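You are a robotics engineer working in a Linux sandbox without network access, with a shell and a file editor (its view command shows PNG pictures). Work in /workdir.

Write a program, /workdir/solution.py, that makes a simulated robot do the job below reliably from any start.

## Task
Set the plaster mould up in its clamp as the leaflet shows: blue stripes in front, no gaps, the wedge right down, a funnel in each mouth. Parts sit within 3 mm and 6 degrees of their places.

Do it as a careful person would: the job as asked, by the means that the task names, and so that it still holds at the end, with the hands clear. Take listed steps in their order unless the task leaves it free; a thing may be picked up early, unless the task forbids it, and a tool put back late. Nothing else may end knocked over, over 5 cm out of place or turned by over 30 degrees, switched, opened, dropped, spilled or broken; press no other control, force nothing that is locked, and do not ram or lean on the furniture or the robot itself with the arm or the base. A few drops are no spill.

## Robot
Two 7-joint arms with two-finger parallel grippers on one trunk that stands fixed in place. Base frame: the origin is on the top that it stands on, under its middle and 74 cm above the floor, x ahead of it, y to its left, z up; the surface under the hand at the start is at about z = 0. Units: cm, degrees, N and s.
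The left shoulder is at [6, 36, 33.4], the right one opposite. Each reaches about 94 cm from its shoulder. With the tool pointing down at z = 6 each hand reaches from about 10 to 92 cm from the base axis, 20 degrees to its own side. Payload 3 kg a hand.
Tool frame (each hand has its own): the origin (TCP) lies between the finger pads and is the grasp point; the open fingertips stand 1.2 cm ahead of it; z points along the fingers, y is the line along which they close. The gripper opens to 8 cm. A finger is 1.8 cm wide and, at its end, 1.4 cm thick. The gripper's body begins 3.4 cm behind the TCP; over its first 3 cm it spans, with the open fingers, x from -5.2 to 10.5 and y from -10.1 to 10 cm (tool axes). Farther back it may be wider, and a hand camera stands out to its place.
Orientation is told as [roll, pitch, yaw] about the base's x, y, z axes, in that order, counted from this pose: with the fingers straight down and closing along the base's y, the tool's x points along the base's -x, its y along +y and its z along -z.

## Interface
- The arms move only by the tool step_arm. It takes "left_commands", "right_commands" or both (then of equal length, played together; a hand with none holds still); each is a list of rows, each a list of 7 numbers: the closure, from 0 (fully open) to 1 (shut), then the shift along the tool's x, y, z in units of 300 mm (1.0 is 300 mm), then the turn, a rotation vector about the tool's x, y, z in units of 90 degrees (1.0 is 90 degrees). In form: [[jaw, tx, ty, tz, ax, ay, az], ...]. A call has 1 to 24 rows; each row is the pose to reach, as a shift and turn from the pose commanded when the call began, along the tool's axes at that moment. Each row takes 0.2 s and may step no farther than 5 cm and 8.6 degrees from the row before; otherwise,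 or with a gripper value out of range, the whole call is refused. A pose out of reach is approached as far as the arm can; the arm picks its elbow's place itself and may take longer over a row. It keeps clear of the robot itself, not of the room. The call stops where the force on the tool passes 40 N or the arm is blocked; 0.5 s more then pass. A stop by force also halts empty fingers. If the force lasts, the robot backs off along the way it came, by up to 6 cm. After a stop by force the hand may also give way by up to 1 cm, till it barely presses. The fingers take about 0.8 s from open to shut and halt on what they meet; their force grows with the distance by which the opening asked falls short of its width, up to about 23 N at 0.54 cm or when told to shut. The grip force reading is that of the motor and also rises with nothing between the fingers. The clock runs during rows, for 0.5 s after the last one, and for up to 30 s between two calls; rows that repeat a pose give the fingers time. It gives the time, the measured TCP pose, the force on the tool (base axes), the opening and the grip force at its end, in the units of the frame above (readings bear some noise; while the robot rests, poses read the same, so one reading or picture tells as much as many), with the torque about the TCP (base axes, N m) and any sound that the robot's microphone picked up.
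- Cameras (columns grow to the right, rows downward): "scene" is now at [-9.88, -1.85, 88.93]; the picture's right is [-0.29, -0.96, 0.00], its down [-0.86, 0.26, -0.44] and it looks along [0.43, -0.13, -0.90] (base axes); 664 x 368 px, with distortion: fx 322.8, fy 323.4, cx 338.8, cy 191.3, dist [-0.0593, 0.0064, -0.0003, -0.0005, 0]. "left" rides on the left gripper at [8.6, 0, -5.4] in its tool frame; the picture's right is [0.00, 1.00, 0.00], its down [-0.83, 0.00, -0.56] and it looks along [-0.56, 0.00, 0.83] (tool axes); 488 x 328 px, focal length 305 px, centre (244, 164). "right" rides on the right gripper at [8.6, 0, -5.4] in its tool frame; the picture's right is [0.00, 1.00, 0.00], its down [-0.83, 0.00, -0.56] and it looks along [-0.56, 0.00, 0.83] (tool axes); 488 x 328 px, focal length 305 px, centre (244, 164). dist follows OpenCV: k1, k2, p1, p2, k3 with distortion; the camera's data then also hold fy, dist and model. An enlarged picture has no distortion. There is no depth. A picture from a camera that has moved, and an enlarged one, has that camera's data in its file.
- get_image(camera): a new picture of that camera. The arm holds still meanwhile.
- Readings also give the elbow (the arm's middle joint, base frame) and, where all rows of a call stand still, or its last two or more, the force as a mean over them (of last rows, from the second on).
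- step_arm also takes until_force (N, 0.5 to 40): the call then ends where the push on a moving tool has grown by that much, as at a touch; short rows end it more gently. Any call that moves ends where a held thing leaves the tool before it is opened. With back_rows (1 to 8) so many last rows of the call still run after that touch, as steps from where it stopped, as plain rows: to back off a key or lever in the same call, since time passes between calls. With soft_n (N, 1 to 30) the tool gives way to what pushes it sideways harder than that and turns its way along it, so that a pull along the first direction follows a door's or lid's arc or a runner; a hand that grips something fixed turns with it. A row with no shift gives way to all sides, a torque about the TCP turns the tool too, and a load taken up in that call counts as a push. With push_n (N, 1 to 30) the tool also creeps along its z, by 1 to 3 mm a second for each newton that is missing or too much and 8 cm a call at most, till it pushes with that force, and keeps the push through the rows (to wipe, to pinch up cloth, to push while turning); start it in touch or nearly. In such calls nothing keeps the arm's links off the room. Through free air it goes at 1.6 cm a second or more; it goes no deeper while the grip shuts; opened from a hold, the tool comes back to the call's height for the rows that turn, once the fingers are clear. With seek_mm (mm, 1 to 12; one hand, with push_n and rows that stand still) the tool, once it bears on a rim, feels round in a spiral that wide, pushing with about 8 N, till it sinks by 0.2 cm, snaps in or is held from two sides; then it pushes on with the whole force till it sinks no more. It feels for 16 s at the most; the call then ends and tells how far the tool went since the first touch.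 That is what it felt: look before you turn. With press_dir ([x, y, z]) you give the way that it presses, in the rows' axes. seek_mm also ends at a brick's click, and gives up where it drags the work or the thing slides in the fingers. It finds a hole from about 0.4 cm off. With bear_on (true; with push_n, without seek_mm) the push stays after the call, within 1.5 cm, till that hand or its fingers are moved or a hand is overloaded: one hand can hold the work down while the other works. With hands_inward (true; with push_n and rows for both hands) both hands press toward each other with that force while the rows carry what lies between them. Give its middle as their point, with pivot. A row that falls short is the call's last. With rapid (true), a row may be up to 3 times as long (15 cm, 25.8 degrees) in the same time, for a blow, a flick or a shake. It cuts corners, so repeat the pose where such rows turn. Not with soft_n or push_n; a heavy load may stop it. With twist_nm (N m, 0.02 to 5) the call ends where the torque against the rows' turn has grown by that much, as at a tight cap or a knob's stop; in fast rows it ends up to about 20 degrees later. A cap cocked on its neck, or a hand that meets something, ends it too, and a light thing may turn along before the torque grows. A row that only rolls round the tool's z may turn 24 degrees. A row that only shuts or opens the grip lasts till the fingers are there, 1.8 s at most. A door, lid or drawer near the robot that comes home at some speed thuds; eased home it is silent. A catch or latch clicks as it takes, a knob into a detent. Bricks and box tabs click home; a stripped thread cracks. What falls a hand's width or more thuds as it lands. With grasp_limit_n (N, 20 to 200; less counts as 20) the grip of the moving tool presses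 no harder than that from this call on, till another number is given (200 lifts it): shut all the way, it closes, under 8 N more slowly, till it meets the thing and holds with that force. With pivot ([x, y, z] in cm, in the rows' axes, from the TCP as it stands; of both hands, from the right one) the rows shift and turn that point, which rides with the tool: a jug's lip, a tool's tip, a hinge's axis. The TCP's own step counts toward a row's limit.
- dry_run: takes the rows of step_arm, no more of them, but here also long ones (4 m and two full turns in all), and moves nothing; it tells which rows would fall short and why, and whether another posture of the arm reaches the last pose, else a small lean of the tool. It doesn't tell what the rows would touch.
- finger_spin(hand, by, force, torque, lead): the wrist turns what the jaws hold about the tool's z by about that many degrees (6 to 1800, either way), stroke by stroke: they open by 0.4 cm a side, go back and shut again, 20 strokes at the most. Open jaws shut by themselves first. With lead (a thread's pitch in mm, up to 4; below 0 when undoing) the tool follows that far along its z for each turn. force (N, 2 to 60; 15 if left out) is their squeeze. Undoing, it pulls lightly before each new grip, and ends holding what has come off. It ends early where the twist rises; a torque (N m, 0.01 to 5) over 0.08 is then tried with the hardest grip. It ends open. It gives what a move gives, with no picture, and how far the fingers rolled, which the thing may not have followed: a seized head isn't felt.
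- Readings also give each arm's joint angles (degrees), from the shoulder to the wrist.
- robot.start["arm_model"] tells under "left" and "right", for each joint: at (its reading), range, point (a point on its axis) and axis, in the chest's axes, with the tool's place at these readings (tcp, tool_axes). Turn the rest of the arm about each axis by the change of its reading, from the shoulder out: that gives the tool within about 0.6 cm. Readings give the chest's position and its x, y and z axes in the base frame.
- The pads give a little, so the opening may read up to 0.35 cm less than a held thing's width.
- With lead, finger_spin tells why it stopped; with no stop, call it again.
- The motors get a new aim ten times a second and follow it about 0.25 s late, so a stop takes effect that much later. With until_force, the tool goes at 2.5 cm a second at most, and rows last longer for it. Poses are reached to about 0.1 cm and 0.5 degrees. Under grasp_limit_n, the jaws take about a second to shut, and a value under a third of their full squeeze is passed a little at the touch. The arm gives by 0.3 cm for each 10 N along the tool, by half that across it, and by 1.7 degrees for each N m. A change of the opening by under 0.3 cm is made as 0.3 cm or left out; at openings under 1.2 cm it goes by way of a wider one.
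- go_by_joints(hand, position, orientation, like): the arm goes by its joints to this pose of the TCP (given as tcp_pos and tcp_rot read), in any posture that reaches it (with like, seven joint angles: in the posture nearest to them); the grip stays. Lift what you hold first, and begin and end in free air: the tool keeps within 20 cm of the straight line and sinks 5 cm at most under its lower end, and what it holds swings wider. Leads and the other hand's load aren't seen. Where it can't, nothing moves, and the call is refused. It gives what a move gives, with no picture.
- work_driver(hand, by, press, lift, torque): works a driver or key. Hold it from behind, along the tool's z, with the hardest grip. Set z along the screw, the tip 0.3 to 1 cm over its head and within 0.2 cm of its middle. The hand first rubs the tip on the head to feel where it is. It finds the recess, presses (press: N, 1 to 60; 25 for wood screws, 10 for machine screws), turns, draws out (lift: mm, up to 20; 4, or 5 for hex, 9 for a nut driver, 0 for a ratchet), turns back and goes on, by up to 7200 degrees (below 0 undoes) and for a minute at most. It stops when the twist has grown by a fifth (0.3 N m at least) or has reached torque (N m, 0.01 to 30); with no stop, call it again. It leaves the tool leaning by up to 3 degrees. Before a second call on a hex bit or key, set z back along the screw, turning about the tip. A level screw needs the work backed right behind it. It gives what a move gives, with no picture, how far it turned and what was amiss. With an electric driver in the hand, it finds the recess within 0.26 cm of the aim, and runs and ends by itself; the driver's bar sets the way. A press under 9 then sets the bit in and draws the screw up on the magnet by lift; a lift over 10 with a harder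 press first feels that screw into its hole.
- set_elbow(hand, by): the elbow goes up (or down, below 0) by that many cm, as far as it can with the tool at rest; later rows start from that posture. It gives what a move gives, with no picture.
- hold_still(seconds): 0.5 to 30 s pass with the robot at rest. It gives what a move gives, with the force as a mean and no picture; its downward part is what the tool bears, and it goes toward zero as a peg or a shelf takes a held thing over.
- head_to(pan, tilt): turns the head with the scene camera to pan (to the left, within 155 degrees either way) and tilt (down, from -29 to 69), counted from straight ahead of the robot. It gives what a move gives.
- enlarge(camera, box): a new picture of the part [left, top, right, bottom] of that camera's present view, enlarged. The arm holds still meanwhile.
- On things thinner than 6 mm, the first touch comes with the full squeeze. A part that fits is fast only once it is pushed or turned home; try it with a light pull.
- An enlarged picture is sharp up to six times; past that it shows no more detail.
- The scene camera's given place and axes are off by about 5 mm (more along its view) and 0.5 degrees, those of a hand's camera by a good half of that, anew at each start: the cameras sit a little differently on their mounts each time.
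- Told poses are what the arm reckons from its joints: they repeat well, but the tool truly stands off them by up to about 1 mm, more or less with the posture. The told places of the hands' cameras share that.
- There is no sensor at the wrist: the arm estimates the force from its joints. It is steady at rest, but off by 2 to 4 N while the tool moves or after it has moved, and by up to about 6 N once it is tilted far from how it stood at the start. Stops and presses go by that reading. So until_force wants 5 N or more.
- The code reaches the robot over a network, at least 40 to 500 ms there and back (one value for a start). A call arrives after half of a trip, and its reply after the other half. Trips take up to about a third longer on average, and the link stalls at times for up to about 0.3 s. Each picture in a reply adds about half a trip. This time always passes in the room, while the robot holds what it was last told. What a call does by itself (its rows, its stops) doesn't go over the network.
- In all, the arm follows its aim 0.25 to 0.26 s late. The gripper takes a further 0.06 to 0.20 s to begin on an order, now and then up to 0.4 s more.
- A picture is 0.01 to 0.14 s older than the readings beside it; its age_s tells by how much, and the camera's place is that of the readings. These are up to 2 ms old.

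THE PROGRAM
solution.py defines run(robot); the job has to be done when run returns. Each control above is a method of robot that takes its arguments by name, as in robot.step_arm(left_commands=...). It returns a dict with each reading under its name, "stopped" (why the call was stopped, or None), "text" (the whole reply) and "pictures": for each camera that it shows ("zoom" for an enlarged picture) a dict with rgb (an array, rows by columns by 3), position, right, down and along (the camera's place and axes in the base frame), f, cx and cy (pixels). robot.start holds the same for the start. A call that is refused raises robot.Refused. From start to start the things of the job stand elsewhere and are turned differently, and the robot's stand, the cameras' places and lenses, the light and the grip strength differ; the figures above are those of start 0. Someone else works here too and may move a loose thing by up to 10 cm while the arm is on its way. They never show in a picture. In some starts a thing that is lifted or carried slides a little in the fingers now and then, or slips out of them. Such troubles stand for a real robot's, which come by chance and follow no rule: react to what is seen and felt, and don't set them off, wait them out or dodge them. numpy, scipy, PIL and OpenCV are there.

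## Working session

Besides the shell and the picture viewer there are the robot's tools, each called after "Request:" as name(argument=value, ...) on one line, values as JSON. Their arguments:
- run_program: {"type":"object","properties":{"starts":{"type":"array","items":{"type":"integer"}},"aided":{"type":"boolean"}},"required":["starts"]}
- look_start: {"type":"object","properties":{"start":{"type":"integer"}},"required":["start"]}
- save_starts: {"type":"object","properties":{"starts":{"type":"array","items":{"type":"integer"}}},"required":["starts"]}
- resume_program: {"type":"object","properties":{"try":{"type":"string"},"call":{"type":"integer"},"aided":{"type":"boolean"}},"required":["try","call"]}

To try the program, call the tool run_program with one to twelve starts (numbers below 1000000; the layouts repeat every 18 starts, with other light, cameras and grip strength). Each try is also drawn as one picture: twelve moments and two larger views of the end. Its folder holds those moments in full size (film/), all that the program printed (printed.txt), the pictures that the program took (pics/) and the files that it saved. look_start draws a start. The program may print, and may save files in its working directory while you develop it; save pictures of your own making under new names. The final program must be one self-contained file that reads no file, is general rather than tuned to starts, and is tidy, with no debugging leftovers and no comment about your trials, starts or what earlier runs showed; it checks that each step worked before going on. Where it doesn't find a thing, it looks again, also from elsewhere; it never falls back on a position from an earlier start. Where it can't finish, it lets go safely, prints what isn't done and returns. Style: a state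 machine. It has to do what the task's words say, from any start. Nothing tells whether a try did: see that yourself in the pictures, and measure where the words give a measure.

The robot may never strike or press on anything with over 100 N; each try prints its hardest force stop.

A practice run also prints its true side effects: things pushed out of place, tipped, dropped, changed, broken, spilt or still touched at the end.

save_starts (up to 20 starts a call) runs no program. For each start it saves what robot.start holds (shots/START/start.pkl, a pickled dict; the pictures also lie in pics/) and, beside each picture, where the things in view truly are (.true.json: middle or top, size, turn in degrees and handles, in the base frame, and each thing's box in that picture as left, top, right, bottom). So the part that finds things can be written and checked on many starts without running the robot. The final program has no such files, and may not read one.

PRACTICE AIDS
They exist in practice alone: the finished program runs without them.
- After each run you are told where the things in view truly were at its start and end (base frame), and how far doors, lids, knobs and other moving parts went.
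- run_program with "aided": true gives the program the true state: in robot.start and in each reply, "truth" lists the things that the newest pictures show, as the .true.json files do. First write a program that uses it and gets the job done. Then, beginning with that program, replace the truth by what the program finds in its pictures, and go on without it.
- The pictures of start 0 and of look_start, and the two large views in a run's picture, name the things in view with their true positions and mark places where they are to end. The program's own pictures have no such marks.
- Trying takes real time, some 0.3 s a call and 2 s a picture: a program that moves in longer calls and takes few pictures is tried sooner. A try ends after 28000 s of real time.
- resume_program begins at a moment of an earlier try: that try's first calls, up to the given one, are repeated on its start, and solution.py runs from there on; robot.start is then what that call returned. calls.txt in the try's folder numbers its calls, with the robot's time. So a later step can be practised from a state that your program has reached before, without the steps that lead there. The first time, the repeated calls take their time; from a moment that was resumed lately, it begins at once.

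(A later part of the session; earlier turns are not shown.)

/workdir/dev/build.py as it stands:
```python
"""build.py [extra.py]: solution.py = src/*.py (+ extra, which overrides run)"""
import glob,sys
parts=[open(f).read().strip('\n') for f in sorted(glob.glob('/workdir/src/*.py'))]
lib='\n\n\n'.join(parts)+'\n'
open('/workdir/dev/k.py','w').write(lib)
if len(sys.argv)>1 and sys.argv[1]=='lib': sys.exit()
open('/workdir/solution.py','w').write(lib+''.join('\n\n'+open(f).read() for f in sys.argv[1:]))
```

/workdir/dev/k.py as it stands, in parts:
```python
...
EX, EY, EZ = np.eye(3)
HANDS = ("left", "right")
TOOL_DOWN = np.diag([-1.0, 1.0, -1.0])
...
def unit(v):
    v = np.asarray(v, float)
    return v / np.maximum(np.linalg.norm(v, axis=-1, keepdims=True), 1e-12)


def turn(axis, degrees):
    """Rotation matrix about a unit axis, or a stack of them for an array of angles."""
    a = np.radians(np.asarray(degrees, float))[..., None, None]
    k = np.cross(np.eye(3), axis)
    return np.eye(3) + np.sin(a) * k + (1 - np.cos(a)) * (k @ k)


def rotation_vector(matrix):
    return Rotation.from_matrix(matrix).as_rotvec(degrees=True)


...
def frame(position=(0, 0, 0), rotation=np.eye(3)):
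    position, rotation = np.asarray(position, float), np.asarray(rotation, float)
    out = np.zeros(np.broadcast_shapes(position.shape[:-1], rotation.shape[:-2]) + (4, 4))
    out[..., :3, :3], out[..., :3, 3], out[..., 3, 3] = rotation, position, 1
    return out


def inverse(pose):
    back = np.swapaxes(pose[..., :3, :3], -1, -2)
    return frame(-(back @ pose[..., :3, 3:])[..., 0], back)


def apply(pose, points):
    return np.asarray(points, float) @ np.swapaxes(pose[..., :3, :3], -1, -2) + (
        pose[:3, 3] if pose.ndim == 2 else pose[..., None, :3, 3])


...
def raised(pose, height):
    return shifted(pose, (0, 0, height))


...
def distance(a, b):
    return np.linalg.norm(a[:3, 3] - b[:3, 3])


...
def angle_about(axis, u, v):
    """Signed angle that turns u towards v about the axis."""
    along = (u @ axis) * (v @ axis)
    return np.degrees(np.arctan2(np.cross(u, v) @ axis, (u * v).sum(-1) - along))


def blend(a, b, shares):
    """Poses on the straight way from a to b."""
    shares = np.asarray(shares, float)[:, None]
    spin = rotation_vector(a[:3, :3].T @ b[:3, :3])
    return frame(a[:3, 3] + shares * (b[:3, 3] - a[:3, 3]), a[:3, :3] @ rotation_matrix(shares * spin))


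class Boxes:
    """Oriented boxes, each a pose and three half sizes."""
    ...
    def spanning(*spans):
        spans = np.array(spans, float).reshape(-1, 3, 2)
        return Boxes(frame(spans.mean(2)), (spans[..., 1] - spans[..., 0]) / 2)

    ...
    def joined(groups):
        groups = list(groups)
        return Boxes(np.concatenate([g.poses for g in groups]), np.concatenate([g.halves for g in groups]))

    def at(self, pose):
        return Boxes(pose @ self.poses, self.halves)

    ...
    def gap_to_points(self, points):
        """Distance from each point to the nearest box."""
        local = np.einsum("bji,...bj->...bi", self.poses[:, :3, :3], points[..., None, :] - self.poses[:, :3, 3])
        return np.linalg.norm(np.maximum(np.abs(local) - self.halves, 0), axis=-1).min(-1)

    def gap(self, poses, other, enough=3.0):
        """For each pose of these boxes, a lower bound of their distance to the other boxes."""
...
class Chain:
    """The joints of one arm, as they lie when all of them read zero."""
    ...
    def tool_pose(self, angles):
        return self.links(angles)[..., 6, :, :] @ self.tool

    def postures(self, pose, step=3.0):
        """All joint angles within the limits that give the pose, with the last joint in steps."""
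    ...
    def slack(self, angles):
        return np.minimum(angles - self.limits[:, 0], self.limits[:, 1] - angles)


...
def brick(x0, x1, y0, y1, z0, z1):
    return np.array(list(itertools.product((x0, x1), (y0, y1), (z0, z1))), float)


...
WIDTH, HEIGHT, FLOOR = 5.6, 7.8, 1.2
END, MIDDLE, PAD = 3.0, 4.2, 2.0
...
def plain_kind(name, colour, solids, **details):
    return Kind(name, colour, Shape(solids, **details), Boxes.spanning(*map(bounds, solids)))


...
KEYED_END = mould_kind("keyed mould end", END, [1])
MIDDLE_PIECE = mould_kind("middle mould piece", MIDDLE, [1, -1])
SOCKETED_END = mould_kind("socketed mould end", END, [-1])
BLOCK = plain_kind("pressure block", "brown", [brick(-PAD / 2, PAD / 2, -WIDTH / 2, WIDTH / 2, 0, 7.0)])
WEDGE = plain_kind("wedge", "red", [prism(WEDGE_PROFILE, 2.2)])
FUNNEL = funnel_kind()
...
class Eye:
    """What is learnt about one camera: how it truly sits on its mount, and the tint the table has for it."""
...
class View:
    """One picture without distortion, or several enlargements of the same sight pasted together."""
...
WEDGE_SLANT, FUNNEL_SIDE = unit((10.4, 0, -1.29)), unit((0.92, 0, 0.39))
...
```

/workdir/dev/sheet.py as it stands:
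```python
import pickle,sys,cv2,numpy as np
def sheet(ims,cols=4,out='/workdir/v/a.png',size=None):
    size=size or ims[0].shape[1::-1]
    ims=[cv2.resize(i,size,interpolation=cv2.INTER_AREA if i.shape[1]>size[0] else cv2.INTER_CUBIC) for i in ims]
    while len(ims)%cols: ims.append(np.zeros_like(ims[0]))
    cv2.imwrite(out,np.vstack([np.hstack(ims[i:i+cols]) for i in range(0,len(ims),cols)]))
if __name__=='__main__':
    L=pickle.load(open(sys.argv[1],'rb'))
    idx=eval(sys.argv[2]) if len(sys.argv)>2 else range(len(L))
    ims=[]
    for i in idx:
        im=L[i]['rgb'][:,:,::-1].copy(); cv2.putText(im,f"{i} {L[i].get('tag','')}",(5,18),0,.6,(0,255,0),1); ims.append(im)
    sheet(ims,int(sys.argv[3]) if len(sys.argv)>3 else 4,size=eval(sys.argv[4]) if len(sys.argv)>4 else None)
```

View /workdir/v/a.png

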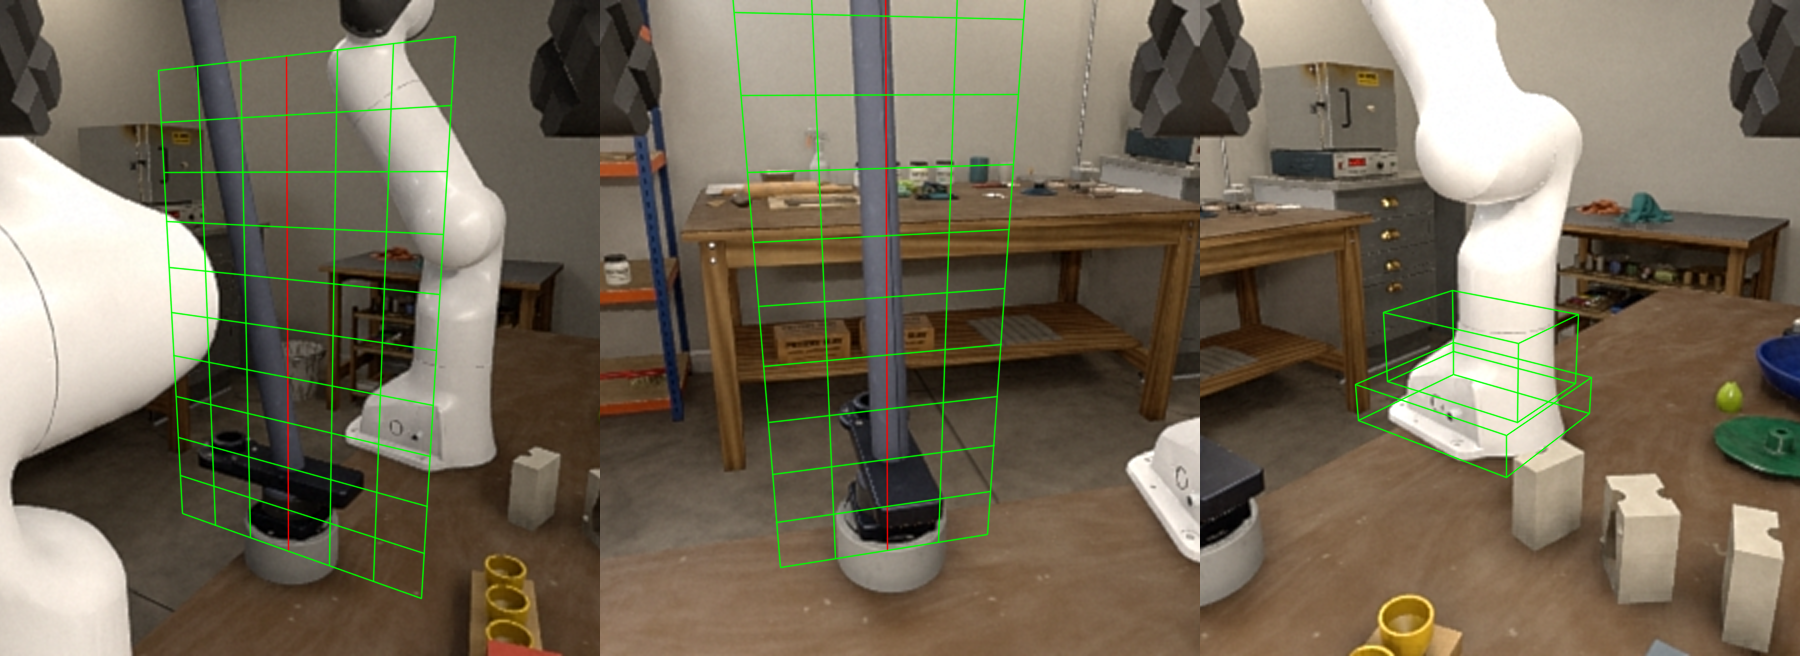

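```bash
cd /workdir
rm src/25_body.py; cat > src/50_body.py <<'EOF'
# ---------------------------------------------------------------- the robot's own body

HAND_CAMERA = frame((8.6, 0, -5.4), np.transpose([EY, unit((-0.83, 0, -0.56)), unit((-0.56, 0, 0.83))]))
FULLY_OPEN = 8.0
LOOKOUT, ASIDE = np.array([15.0, -35, 0, 115, 0, 95, -20]), np.array([-30.0, -35, 0, 115, 0, 95, -20])
MAST = plain_kind("camera mast", "", [
    brick(-5.2, 5.2, -5.2, 5.2, 0, 8), brick(-12, 8, -3, 3, 8, 12.5), brick(-5, 2, -2.2, 2.2, 12.5, 28),
    brick(-11, -1, -2.2, 2.2, 28, 50), brick(-16, -8, -2.5, 2.5, 50, 80)], spacing=5)
ARM_BASE = plain_kind("arm base", "", [
    brick(-15.5, 7.2, -9.5, 9.5, 0, 3), brick(-13, 6.5, -7.5, 7.5, 3, 14), brick(-6.5, 6.5, -6.5, 6.5, 14, 27),
    brick(-10, 10, -10, 10, 27, 41)], spacing=5)


def hand_boxes(width):
    """The gripper with its camera and wrist, in the tool frame."""
    half = width / 2
    return Boxes.spanning(
        (-0.9, 0.9, half, half + 1.4, -2.0, 1.2), (-0.9, 0.9, -half - 1.4, -half, -2.0, 1.2),
        (-1.05, 1.05, half, half + 2.5, -3.4, -1.4), (-1.05, 1.05, -half - 2.5, -half, -3.4, -1.4),
        (-2.0, 2.0, -10.2, 10.2, -11.0, -3.4), (-5.2, -2.0, -1.7, 1.7, -8.2, -4.5), (8.0, 11.0, -1.3, 1.3, -8.5, -5.0),
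        (2.0, 9.0, -0.7, 0.7, -10.0, -7.0), (-4.5, 4.5, -10.0, 10.0, -15.5, -11.0))


def finger_balls(tool, width):
    balls = np.array([(0, side * (width / 2 + out), z, radius) for side in (-1, 1)
                      for out, z, radius in ((0.8, 0.5, 1.35), (0.8, -0.7, 1.35), (1.4, -2.2, 1.8), (1.4, -3.8, 2.0))])
    return np.c_[apply(tool, balls[:, :3]), balls[:, 3]]


def arm_balls(chain, angles):
    """Balls (x, y, z, radius) that cover an arm from its upper arm to its flange, for a stack of postures."""
    links = chain.links(angles)
    elbow, wrist = (apply(links[..., i, :, :], chain.points[i][None]) for i in (3, 4))
    flange = apply(links[..., 6, :, :] @ chain.tool, [(0, 0, -16), (0, 0, -23)])
    upper = chain.shoulder + np.array([[0.25], [0.5], [0.75], [1.0]]) * (elbow - chain.shoulder)
    fore = elbow + np.array([[0.2], [0.4], [0.6], [0.8], [1.0]]) * (wrist - elbow)
    centres = np.concatenate([upper, fore, flange], -2)
    radii = np.array([8.0, 8.0, 9.0, 10.0, 9.0, 8.0, 9.5, 10.5, 9.0, 6.0, 7.5])
    return np.concatenate([centres, np.broadcast_to(radii[:, None], (*centres.shape[:-1], 1))], -1)
EOF
cat > src/55_robot.py <<'EOF'
# ---------------------------------------------------------------- driving the robot

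class Trouble(Exception):
    """Something did not go as planned."""


class Rig:
    """The robot with its latest readings."""

    def __init__(self, robot):
        self.robot, self.readings = robot, dict(robot.start)
        chest = frame(self.readings["chest position"], np.transpose(self.readings["chest axes"]))
        self.hands = [Hand(self, side, Chain(self.readings["arm_model"][side], chest)) for side in HANDS]
        self.head_eye = Eye()

    def call(self, control, **arguments):
        try:
            reply = getattr(self.robot, control)(**arguments)
        except self.robot.Refused as refusal:
            raise Trouble(f"{control} was refused: {refusal}") from None
        self.readings.update(reply)
        return reply

    def balls(self):
        return np.vstack([part for hand in self.hands
                          for part in (finger_balls(hand.pose, hand.width), arm_balls(hand.chain, hand.angles))])

    def overview(self, pan):
        """A sharp picture of the table from the head, pasted together from enlargements."""
        self.call("head_to", pan=pan, tilt=62)
        self.call("hold_still", seconds=0.5)
        height, width = self.robot.start["pictures"]["scene"]["rgb"].shape[:2]
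        boxes = [(0, 0, 1, 1)] + [(x, y, x + 0.32, y + 0.34) for x in (0.08, 0.34, 0.6) for y in (0.1, 0.38, 0.66)]
        pictures = [self.call("enlarge", camera="scene", box=[int(v) for v in np.multiply(box, (width, height) * 2)])
                    for box in boxes]
        return View(self.head_eye, [reply["pictures"]["zoom"] for reply in pictures], self.balls())


class Hand:
    def __init__(self, rig, side, chain):
        self.rig, self.side, self.chain = rig, side, chain
        self.eye, self.closure = Eye(), 0.0

    def reading(self, name):
        return np.array(self.rig.readings[f"{self.side}_{name}"], float)

    @property
    def pose(self):
        rotation = Rotation.from_euler("xyz", self.reading("tcp_rot"), degrees=True).as_matrix()
        return frame(self.reading("tcp_pos"), rotation @ TOOL_DOWN)

    @property
    def angles(self):
        return self.reading("joint angles")

    @property
    def width(self):
        return float(self.reading("gripper_width"))

    def rows(self, goal, speed):
        change = inverse(self.pose) @ goal
        shift, spin = change[:3, 3], rotation_vector(change[:3, :3])
        count = int(np.clip(np.ceil(max(np.linalg.norm(shift) / (0.2 * speed), np.linalg.norm(spin) / 5)), 1, 24))
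        return {f"{self.side}_commands": [[self.closure, *(share * shift / 30).tolist(), *(share * spin / 90).tolist()]
                                          for share in np.arange(1, count + 1) / count]}

    def can_glide(self, goal):
        return "every row is in reach" in self.rig.call("dry_run", **self.rows(goal, 10))["text"]

    def glide(self, goal, speed=10.0, **options):
        """Go straight towards the goal at the speed (cm/s); tells whether the move was stopped on the way."""
        return bool(self.rig.call("step_arm", **self.rows(goal, speed), **options)["stopped"])

    def swing(self, angles):
        goal = self.chain.tool_pose(angles)
        orientation = Rotation.from_matrix(goal[:3, :3] @ TOOL_DOWN).as_euler("xyz", degrees=True)
        reply = self.rig.call("go_by_joints", hand=self.side, position=goal[:3, 3].tolist(),
                              orientation=orientation.tolist(), like=angles.tolist())
        if reply["stopped"] or distance(self.pose, goal) > 2:
            raise Trouble(f"the {self.side} arm was stopped on its way: {reply['stopped']}")

    def set_jaws(self, width):
        self.closure = float(np.clip(1 - width / FULLY_OPEN, 0, 1))
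        self.rig.call("step_arm", **{f"{self.side}_commands": [[self.closure, 0, 0, 0, 0, 0, 0]] * 2})

    def rest(self):
        self.rig.call("hold_still", seconds=0.5)

    def look(self):
        self.rest()
        picture = self.rig.call("get_image", camera=self.side)["pictures"][self.side]
        return View(self.eye, [picture], self.rig.balls())
EOF
cat > src/60_planning.py <<'EOF'
# ---------------------------------------------------------------- planning

HOVER, SAFE_GAP, TIGHT_GAP, STEEPEST = 9.0, 1.5, 0.3, 62
MOULD_KINDS = (KEYED_END, MIDDLE_PIECE, SOCKETED_END)


def tilt(poses):
    """Angle between the fingers and straight down."""
    return np.degrees(np.arccos(np.clip(-poses[..., 2, 2], -1, 1)))


def backed(poses, by):
    return poses @ frame((0, 0, -by))


@dataclass
class Grasps:
    """Ways to hold a kind of thing: tool poses in its frame, its width there, the room to leave and how poor each is."""
    poses: np.ndarray
    widths: np.ndarray
    openings: np.ndarray
    costs: np.ndarray


def grasps_of(kind, *families):
    """Each family is a closing axis, a width, the play of the open jaws and grasp points with their costs."""
    rows = []
    for axis, width, play, points in families:
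        for sign, angle in itertools.product((1, -1), range(0, 360, 5)):
            z = turn(unit(axis), angle) @ unit(np.cross(axis, np.cross(axis, EZ)))
            rotation = np.transpose([np.cross(sign * unit(axis), z), sign * unit(axis), z])
            rows += [(frame(point, rotation), width, min(FULLY_OPEN, width + play), cost) for *point, cost in points]
    poses, widths, openings, costs = map(np.array, zip(*rows))
    free = hand_boxes(FULLY_OPEN).gap(poses, kind.boxes) > 0.75
    return Grasps(poses[free], widths[free], openings[free], costs[free])


def slab_grasps(kind, thickness, height):
    sides = sorted({0.0, -max(0.0, thickness / 2 - 1.1), max(0.0, thickness / 2 - 1.1)})
    levels = ((height - 2.1, 0.0), (height - 1.5, 0.3), (height - 0.9, 1.0), (height / 2, 0.0), (2.1, 0.0), (1.2, 0.5))
    return grasps_of(kind, (EY, WIDTH, 2.0, [(x, 0, z, cost + abs(x)) for x in sides for z, cost in levels]),
                     (EX, thickness, 2.0, [(0, y, z, cost + 2) for y in (-1.9, 1.9) for z, cost in levels]))


GRASPS = {
    KEYED_END: slab_grasps(KEYED_END, END, HEIGHT), SOCKETED_END: slab_grasps(SOCKETED_END, END, HEIGHT),
    MIDDLE_PIECE: slab_grasps(MIDDLE_PIECE, MIDDLE, HEIGHT), BLOCK: slab_grasps(BLOCK, PAD, 7.0),
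    WEDGE: grasps_of(WEDGE, (EY, 4.4, 2.0, [(x, 0, z, abs(z - 8.4) / 2 + abs(x - 1.3)) for x in (0.9, 1.3, 1.7) for z in (8.4, 9.2)]),
                     (EX + WEDGE_SLANT, 2.3, 2.4, [(1.15, y, 5.8, 2 + abs(y)) for y in (-1, 0, 1)])),
    FUNNEL: grasps_of(FUNNEL, *((turn(EZ, yaw) @ EY, 3.5, 1.2, [(0, 0, 3.2, 0.0), (0, 0, 3.7, 0.4), (0, 0, 4.2, 2.0)])
                                for yaw in range(0, 180, 15))),
}


@dataclass
class Passage:
    """A straight way for the tool, with the arm's posture at its outer end."""
    pose: np.ndarray
    outer: np.ndarray
    cost: float


class Planner:
    """Finds postures and ways for one hand among the things as they stand."""

    def __init__(self, hand, things, wall):
        self.hand, self.chain = hand, hand.chain
        other = next(h for h in hand.rig.hands if h is not hand)
        balls = arm_balls(other.chain, other.angles)
        surroundings = [Boxes.spanning((-5, wall, -150, 150, -5, 0), (wall, wall + 5, -150, 150, 0, 150)),
                        Boxes(frame(balls[:, :3]), 0.85 * balls[:, [3, 3, 3]]), hand_boxes(FULLY_OPEN).at(other.pose)]
        self.for_hand = Boxes.joined(surroundings + [thing.boxes for thing in things])
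        self.for_arm = Boxes.joined(surroundings + [
            thing.boxes for thing in things if np.linalg.norm(thing.pose[:2, 3] - self.chain.shoulder[:2]) > 1])

    def hand_gap(self, poses, boxes):
        return boxes.gap(poses, self.for_hand)

    def arm_gap(self, angles):
        balls = arm_balls(self.chain, angles)
        return (self.for_arm.gap_to_points(balls[..., :3]) - balls[..., 3]).min(-1)

    def strain(self, angles):
        """How awkward postures are: twisted out of the arm's plane, or near the ends of the joints."""
        near_end = np.maximum(0, 22 - self.chain.slack(angles)) / 10
        return (angles[..., 2] / 60) ** 2 + (angles[..., 4] / 70) ** 2 + (near_end ** 2).sum(-1)

    def follow(self, angles, goal):
        """The posture in which the arm would end if its tool went straight to the goal, or None."""
        start = self.chain.tool_pose(angles)
        count = max(1, int(np.ceil(distance(start, goal) / 5)))
        for pose in blend(start, goal, np.arange(1, count + 1) / count):
            options = self.chain.postures(pose)
            if not len(options):
                return None
            nearest = options[np.argmin(np.linalg.norm(options - angles, axis=1) + 3 * self.strain(options))]
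            if np.abs(nearest - angles).max() > 25 or self.chain.slack(nearest).min() < 3 or self.arm_gap(nearest) < 0:
                return None
            angles = nearest
        return angles

    def passage(self, pose, outer, near):
        """The easiest way to be at the pose and to go straight between it and the outer pose, or None."""
        options = self.chain.postures(pose)
        options = options[(self.chain.slack(options).min(1) > 3) & (self.arm_gap(options) > 0.5)] if len(options) else options
        costs = self.strain(options) + np.abs(options - near).max(1, initial=0) / 150
        for i in np.argsort(costs)[:12:4]:
            end = self.follow(options[i], outer)
            if end is not None:
                return Passage(pose, end, (costs[i] + self.strain(end)) / 2)
        return None

    def path(self, start, end):
        return start + np.linspace(0, 1, 3 + int(np.abs(end - start).max() / 2.5))[:, None] * (end - start)

    def route(self, start, goal, boxes):
        """Postures to swing through from start to goal without touching anything, or None."""
        def stations(angles):
            pose = self.chain.tool_pose(angles)
            higher = [self.follow(angles, raised(pose, height)) for height in (7, 16)]
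            side = np.sign(self.chain.axes[0, 2])
            bearing = side * angle_about(EZ, EX, pose[:3, 3] - self.chain.shoulder)
            aloft = np.array([np.clip(bearing, -90, 50), -15, 0, 115, 0, 80, angles[6]])
            return [[]] + [[h] for h in higher if h is not None] + [[h, aloft] for h in higher[:1] if h is not None] + [[aloft]]

        def length(stops):
            return sum(np.abs(b - a).max() + 15 for a, b in zip(stops, stops[1:]))

        ends = np.array([start, goal])
        hand_margin = min(SAFE_GAP, self.hand_gap(self.chain.tool_pose(ends), boxes).min() - 0.2)
        arm_margin = min(SAFE_GAP, self.arm_gap(ends).min() - 0.2)

        def free(a, b):
            path = self.path(a, b)
            return self.arm_gap(path).min() > arm_margin and self.hand_gap(self.chain.tool_pose(path), boxes).min() > hand_margin

        if free(start, goal):
            return self.legs(start, goal)
        for stops in sorted(([start, *up, *down[::-1], goal] for up in stations(start) for down in stations(goal)), key=length):
            if all(free(a, b) for a, b in zip(stops, stops[1:])):
                return [leg for a, b in zip(stops, stops[1:]) for leg in self.legs(a, b)]
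        return None

    def legs(self, start, end):
        """A swing cut into parts on which the tool keeps near the straight line, as the robot asks."""
        points = self.chain.tool_pose(self.path(start, end))[:, :3, 3]
        line = np.linspace(points[0], points[-1], len(points))
        if np.linalg.norm(points - line, axis=1).max() < 12 and points[:, 2].min() > line[:, 2].min() - 3:
            return [end]
        return self.legs(start, (start + end) / 2) + self.legs((start + end) / 2, end)

    def viewpoints(self, target, sights):
        """Postures that aim the hand's camera at the target from the sights (bearing, elevation, range, cost), the best first."""
        bearing, elevation, reach, costs = np.transpose(sights)
        level = turn(EZ, bearing) @ EX
        along = -(np.cos(np.radians(elevation))[:, None] * level + np.sin(np.radians(elevation))[:, None] * EZ)
        right = np.cross(level, EZ)
        cameras = frame(target - reach[:, None] * along, np.stack([right, np.cross(along, right), along], -1))
        poses = cameras @ inverse(HAND_CAMERA)
        ways = [(costs[i], self.passage(poses[i], poses[i], self.hand.angles))
                for i in np.flatnonzero(self.hand_gap(poses, hand_boxes(FULLY_OPEN)) > SAFE_GAP + 0.5)]
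        return [way.outer for _, way in sorted(((cost + way.cost, way) for cost, way in ways if way), key=lambda pair: pair[0])]
EOF
python3 dev/build.py lib; cd dev; python3 -c "
import time;t=time.time()
from k import *
print(time.time()-t)
for k,g in GRASPS.items(): print(k.name,len(g.poses))
"
```

```text
2.242335557937622
keyed mould end 2034
socketed mould end 2034
middle mould piece 1590
pressure block 1164
wedge 589
funnel 3440
```

```bash
cd /workdir && ls -la . src dev && wc -l src/*.py
```

```text
.:
total 84
drwxr-xr-x  9 agent agent  4096 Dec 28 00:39 .
drwxr-xr-x 22 root  root   4096 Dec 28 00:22 ..
drwxr-xr-x  2 agent agent  4096 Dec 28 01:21 dev
-rw-r--r--  1 agent agent   626 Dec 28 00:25 ls_truth.py
drwxr-xr-x  2 agent agent  4096 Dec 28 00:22 pics
drwxr-xr-x 24 agent agent  4096 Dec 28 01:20 runs
drwxr-xr-x 26 agent agent  4096 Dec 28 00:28 shots
-rw-r--r--  1 agent agent 39150 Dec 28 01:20 solution.py
drwxr-xr-x  2 agent agent  4096 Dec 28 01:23 src
drwxr-xr-x  3 agent agent  4096 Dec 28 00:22 start0
drwxr-xr-x  2 agent agent  4096 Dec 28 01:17 v

dev:
total 140
drwxr-xr-x 2 agent agent  4096 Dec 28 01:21 .
drwxr-xr-x 9 agent agent  4096 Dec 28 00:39 ..
-rw-r--r-- 1 agent agent   402 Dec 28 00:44 build.py
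-rw-r--r-- 1 agent agent  1317 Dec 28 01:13 c1.py
-rw-r--r-- 1 agent agent  1948 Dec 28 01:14 c2.py
-rw-r--r-- 1 agent agent   775 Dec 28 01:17 c3.py
-rw-r--r-- 1 agent agent  1866 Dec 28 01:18 d1.py
-rw-r--r-- 1 agent agent   507 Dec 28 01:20 d2.py
-rw-r--r-- 1 agent agent  2568 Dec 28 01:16 data.py
-rw-r--r-- 1 agent agent  1589 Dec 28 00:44 e1.py
-rw-r--r-- 1 agent agent  1089 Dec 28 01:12 e2.py
-rw-r--r-- 1 agent agent  1208 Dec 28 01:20 e3.py
-rw-r--r-- 1 agent agent  1554 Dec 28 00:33 f1.py
-rw-r--r-- 1 agent agent  1611 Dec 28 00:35 f2.py
-rw-r--r-- 1 agent agent  5837 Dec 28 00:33 fitdims.py
-rw-r--r-- 1 agent agent 49810 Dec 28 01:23 k.py
-rw-r--r-- 1 agent agent  1469 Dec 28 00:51 m1.py
-rw-r--r-- 1 agent agent   945 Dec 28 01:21 m2.py
-rw-r--r-- 1 agent agent   786 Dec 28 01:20 sheet.py
-rw-r--r-- 1 agent agent   781 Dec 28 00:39 t1.py
-rw-r--r-- 1 agent agent   417 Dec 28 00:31 tri.py
-rw-r--r-- 1 agent agent  1762 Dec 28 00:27 xlib.py

src:
total 80
drwxr-xr-x 2 agent agent  4096 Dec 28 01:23 .
drwxr-xr-x 9 agent agent  4096 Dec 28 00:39 ..
-rw-r--r-- 1 agent agent  4741 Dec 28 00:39 10_geometry.py
-rw-r--r-- 1 agent agent  3490 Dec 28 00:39 20_kinematics.py
-rw-r--r-- 1 agent agent  4261 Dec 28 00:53 30_shapes.py
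-rw-r--r-- 1 agent agent  3424 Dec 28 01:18 35_parts.py
-rw-r--r-- 1 agent agent 10098 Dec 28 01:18 40_vision.py
-rw-r--r-- 1 agent agent  8848 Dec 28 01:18 45_finding.py
-rw-r--r-- 1 agent agent  2336 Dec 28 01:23 50_body.py
-rw-r--r-- 1 agent agent  4145 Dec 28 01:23 55_robot.py
-rw-r--r-- 1 agent agent  8451 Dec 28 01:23 60_planning.py
  133 src/10_geometry.py
   62 src/20_kinematics.py
   85 src/30_shapes.py
   83 src/35_parts.py
  196 src/40_vision.py
  146 src/45_finding.py
   39 src/50_body.py
   92 src/55_robot.py
  162 src/60_planning.py
  998 total
```

```bash
cd /workdir && cat src/10_geometry.py src/20_kinematics.py src/30_shapes.py
```

```text
import itertools
from dataclasses import dataclass, field

import cv2
import numpy as np
from scipy.spatial import ConvexHull
from scipy.spatial.transform import Rotation

EX, EY, EZ = np.eye(3)
HANDS = ("left", "right")
TOOL_DOWN = np.diag([-1.0, 1.0, -1.0])


# ---------------------------------------------------------------- geometry (cm, degrees)

def unit(v):
    v = np.asarray(v, float)
    return v / np.maximum(np.linalg.norm(v, axis=-1, keepdims=True), 1e-12)


def turn(axis, degrees):
    """Rotation matrix about a unit axis, or a stack of them for an array of angles."""
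    a = np.radians(np.asarray(degrees, float))[..., None, None]
    k = np.cross(np.eye(3), axis)
    return np.eye(3) + np.sin(a) * k + (1 - np.cos(a)) * (k @ k)


def rotation_vector(matrix):
    return Rotation.from_matrix(matrix).as_rotvec(degrees=True)


def rotation_matrix(vector):
    return Rotation.from_rotvec(vector, degrees=True).as_matrix()


def frame(position=(0, 0, 0), rotation=np.eye(3)):
    position, rotation = np.asarray(position, float), np.asarray(rotation, float)
    out = np.zeros(np.broadcast_shapes(position.shape[:-1], rotation.shape[:-2]) + (4, 4))
    out[..., :3, :3], out[..., :3, 3], out[..., 3, 3] = rotation, position, 1
    return out


def inverse(pose):
    back = np.swapaxes(pose[..., :3, :3], -1, -2)
    return frame(-(back @ pose[..., :3, 3:])[..., 0], back)


def apply(pose, points):
    return np.asarray(points, float) @ np.swapaxes(pose[..., :3, :3], -1, -2) + (
        pose[:3, 3] if pose.ndim == 2 else pose[..., None, :3, 3])


def shifted(pose, shift):
    return frame(shift) @ pose


def raised(pose, height):
    return shifted(pose, (0, 0, height))


def heading(pose):
    return np.degrees(np.arctan2(pose[1, 0], pose[0, 0]))


def distance(a, b):
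    return np.linalg.norm(a[:3, 3] - b[:3, 3])


def angle_between(a, b):
    return np.linalg.norm(rotation_vector(a[:3, :3].T @ b[:3, :3]))


def angle_of(u, v):
    return np.degrees(np.arccos(np.clip(np.dot(unit(u), unit(v)), -1, 1)))


def angle_about(axis, u, v):
    """Signed angle that turns u towards v about the axis."""
    along = (u @ axis) * (v @ axis)
    return np.degrees(np.arctan2(np.cross(u, v) @ axis, (u * v).sum(-1) - along))


def blend(a, b, shares):
    """Poses on the straight way from a to b."""
    shares = np.asarray(shares, float)[:, None]
    spin = rotation_vector(a[:3, :3].T @ b[:3, :3])
    return frame(a[:3, 3] + shares * (b[:3, 3] - a[:3, 3]), a[:3, :3] @ rotation_matrix(shares * spin))


class Boxes:
    """Oriented boxes, each a pose and three half sizes."""

    def __init__(self, poses, halves):
        self.poses = np.asarray(poses, float).reshape(-1, 4, 4)
        self.halves = np.asarray(halves, float).reshape(-1, 3)

    @staticmethod
    def spanning(*spans):
        spans = np.array(spans, float).reshape(-1, 3, 2)
        return Boxes(frame(spans.mean(2)), (spans[..., 1] - spans[..., 0]) / 2)

    @staticmethod
    def joined(groups):
        groups = list(groups)
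        return Boxes(np.concatenate([g.poses for g in groups]), np.concatenate([g.halves for g in groups]))

    def at(self, pose):
        return Boxes(pose @ self.poses, self.halves)

    def grown(self, by):
        return Boxes(self.poses, self.halves + by)

    def gap_to_points(self, points):
        """Distance from each point to the nearest box."""
        local = np.einsum("bji,...bj->...bi", self.poses[:, :3, :3], points[..., None, :] - self.poses[:, :3, 3])
        return np.linalg.norm(np.maximum(np.abs(local) - self.halves, 0), axis=-1).min(-1)

    def gap(self, poses, other, enough=3.0):
        """For each pose of these boxes, a lower bound of their distance to the other boxes."""
        poses = np.asarray(poses).reshape(-1, 4, 4)
        mine = poses[:, None] @ self.poses
        reach = (np.abs(mine[..., :3, :3]) @ self.halves[..., None])[..., 0]
        theirs = (np.abs(other.poses[:, :3, :3]) @ other.halves[..., None])[..., 0]
        apart = np.abs(mine[:, :, None, :3, 3] - other.poses[:, :3, 3]) - reach[:, :, None] - theirs
        n, i, j = np.nonzero(apart.max(-1) < enough)
        a, b = np.swapaxes(mine[n, i, :3, :3], 1, 2), np.swapaxes(other.poses[j, :3, :3], 1, 2)
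        axes = np.concatenate([a, b, unit(np.cross(a[:, :, None], b[:, None]).reshape(-1, 9, 3) + 1e-9)], 1)
        offset = (mine[n, i, :3, 3] - other.poses[j, :3, 3])[..., None]
        free = (np.abs(axes @ offset) - np.abs(axes @ np.swapaxes(a, 1, 2)) @ self.halves[i][..., None]
                - np.abs(axes @ np.swapaxes(b, 1, 2)) @ other.halves[j][..., None])
        out = np.full(len(poses), float(enough))
        np.minimum.at(out, n, free[..., 0].max(1, initial=-np.inf))
        return out
# ---------------------------------------------------------------- arm kinematics

def two_turns(outer, inner, start, end):
    """Both pairs of angles, about two square axes, that take start to end (nan where there is none)."""
    a, b = end @ outer, start @ inner
    rest = (start * start).sum(-1) - a * a - b * b
    side = np.sqrt(np.where(rest >= 0, rest, np.nan))[..., None] * np.cross(outer, inner)
    middle = a[..., None] * outer + b[..., None] * inner + np.stack([side, -side])
    return angle_about(outer, middle, end), angle_about(inner, start, middle)


class Chain:
    """The joints of one arm, as they lie when all of them read zero."""

    def __init__(self, model, chest):
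        self.limits = np.array(model["range"], float)
        self.axes = unit(np.array(model["axis"]) @ chest[:3, :3].T)
        self.points = apply(chest, model["point"])
        straight = self.links(-np.array(model["at"]))
        tool = frame(model["tcp"], Rotation.from_matrix(np.transpose(model["tool_axes"])).as_matrix())
        self.tool = straight[6] @ chest @ tool
        self.axes = np.einsum("nij,nj->ni", straight[:, :3, :3], self.axes)
        self.points = apply(straight, self.points[:, None])[:, 0]
        self.shoulder, self.wrist = self.points[0], self.points[4]

    def joint(self, i, angle):
        rotation = turn(self.axes[i], angle)
        return frame(self.points[i] - rotation @ self.points[i], rotation)

    def links(self, angles):
        out = [self.joint(0, angles[..., 0])]
        for i in range(1, 7):
            out.append(out[-1] @ self.joint(i, angles[..., i]))
        return np.stack(out, -3)

    def tool_pose(self, angles):
        return self.links(angles)[..., 6, :, :] @ self.tool

    def postures(self, pose, step=3.0):
        """All joint angles within the limits that give the pose, with the last joint in steps."""
        q7 = np.arange(self.limits[6, 0] + 1, self.limits[6, 1], step)
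        body = pose @ inverse(self.tool) @ self.joint(6, -q7)
        span = np.linalg.norm(apply(body, self.wrist[None])[:, 0] - self.shoulder, axis=-1)
        fore, upper = self.wrist - self.points[3], self.shoulder - self.points[3]
        cosine = (fore @ fore + upper @ upper - span ** 2) / (2 * np.linalg.norm(fore) * np.linalg.norm(upper))
        bend = np.degrees(np.arccos(np.where(np.abs(cosine) <= 1, cosine, np.nan)))
        q4 = angle_about(self.axes[3], fore, upper) % 360 - bend
        q5, q6 = two_turns(self.axes[4], self.axes[5],
                           apply(inverse(body), self.shoulder[None])[:, 0] - self.wrist,
                           apply(self.joint(3, -q4), self.shoulder[None])[:, 0] - self.wrist)
        lower = turn(self.axes[3], q4) @ turn(self.axes[4], q5) @ turn(self.axes[5], q6)
        ball = body[:, :3, :3] @ np.swapaxes(lower, -1, -2)
        upper_axis = ball @ self.axes[2]
        q1, q2 = two_turns(self.axes[0], self.axes[1], np.broadcast_to(self.axes[2], upper_axis.shape), upper_axis)
        rolled = np.swapaxes(turn(self.axes[0], q1) @ turn(self.axes[1], q2), -1, -2) @ ball
        q3 = angle_about(self.axes[2], self.axes[1], rolled @ self.axes[1])
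        angles = np.stack(np.broadcast_arrays(q1, q2, q3, q4, q5, q6, q7), -1).reshape(-1, 7)
        angles = (angles - self.limits[:, 0]) % 360 + self.limits[:, 0]
        return angles[(angles <= self.limits[:, 1]).all(1)]

    def slack(self, angles):
        return np.minimum(angles - self.limits[:, 0], self.limits[:, 1] - angles)
# ---------------------------------------------------------------- shapes

def brick(x0, x1, y0, y1, z0, z1):
    return np.array(list(itertools.product((x0, x1), (y0, y1), (z0, z1))), float)


def prism(profile, half_width):
    return np.array([(x, y, z) for x, z in profile for y in (-half_width, half_width)], float)


def arc(radius, z, x=0.0, start=0, end=360):
    a = np.radians(np.arange(start, end + 1, 15))
    return np.stack([x + radius * np.cos(a), radius * np.sin(a), np.full(len(a), z)], 1)


def lathe(*profile):
    return np.vstack([arc(radius, z)[:-1] for radius, z in profile])


def bounds(points):
    return np.stack([points.min(0), points.max(0)], 1)


class Shape:
    """A body of convex solids as a camera sees it: points along its edges and points on its skin."""

    def __init__(self, solids, lines=(), hollow=lambda points: np.zeros(len(points), bool), spacing=0.3):
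        hulls = [ConvexHull(solid) for solid in solids]
        self.planes = [np.unique(hull.equations.round(5), axis=0) for hull in hulls]
        self.corners = np.vstack(solids)
        self.centre = bounds(self.corners).mean(1)
        self.radius = np.linalg.norm(self.corners - self.centre, axis=1).max()
        edges = self.sample([edge for hull in hulls for edge in self.edges_of(hull)], spacing)
        points, normals = edges[:, 0], edges[:, 2:]
        first, second = (self.contains(points + 0.05 * unit(normals[:, i] - normals[:, 1 - i])) for i in (0, 1))
        outside = self.contains(points + 0.05 * unit(normals.sum(1)))
        drawn = [(a, b, normal, normal) for line, normal in lines for a, b in zip(line, line[1:])]
        marks = self.sample(drawn, spacing)
        edges = np.concatenate([edges[~(outside | first | second | hollow(points))], marks])
        self.points, self.tangents, self.normals = edges[:, 0], edges[:, 1], edges[:, 2:]
        self.drawn = np.arange(len(edges)) >= len(edges) - len(marks)
        self.sharp = self.drawn | ((self.normals[:, 0] * self.normals[:, 1]).sum(1) < 0.85)
        skin, facing = self.scatter(hulls)
        keep = ~self.contains(skin + 0.02 * facing) & ~hollow(skin)
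        self.skin, self.skin_normals = skin[keep], facing[keep]

    @staticmethod
    def edges_of(hull):
        for i, neighbours in enumerate(hull.neighbors):
            for j in neighbours[neighbours > i]:
                if hull.equations[i, :3] @ hull.equations[j, :3] < 0.9999:
                    a, b = hull.points[np.intersect1d(hull.simplices[i], hull.simplices[j])]
                    yield a, b, hull.equations[i, :3], hull.equations[j, :3]

    @staticmethod
    def sample(edges, spacing):
        rows = []
        for a, b, *normals in edges:
            count = max(1, round(np.linalg.norm(b - a) / spacing))
            rows += [(a + (b - a) * (i + 0.5) / count, unit(b - a), *normals) for i in range(count)]
        return np.array(rows).reshape(-1, 4, 3)

    @staticmethod
    def scatter(hulls, count=600):
        triangles = np.concatenate([hull.points[hull.simplices] for hull in hulls])
        normals = np.concatenate([hull.equations[:, :3] for hull in hulls])
        areas = np.linalg.norm(np.cross(triangles[:, 1] - triangles[:, 0], triangles[:, 2] - triangles[:, 0]), axis=1)
        dice = np.random.default_rng(0)
        chosen = dice.choice(len(areas), count, p=areas / areas.sum())
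        return np.einsum("ni,nij->nj", dice.dirichlet([1.5] * 3, count), triangles[chosen]), normals[chosen]

    def contains(self, points):
        return np.any([(points @ p[:, :3].T + p[:, 3]).max(1) < 1e-3 for p in self.planes], axis=0)

    def hides(self, points, eye):
        """Whether the body lies between each point and the eye."""
        rays = eye - points
        near = np.linalg.norm(np.cross(self.centre - points, unit(rays)), axis=1) < self.radius
        hidden = np.zeros(len(points), bool)
        for planes in self.planes if near.any() else ():
            height = points[near] @ planes[:, :3].T + planes[:, 3] + 0.02
            slope = rays[near] @ planes[:, :3].T + 1e-9
            enters = np.where(slope < 0, -height / slope, 0).max(1, initial=0)
            hidden[near] |= enters < np.where(slope > 0, -height / slope, 1).min(1, initial=1)
        return hidden
```

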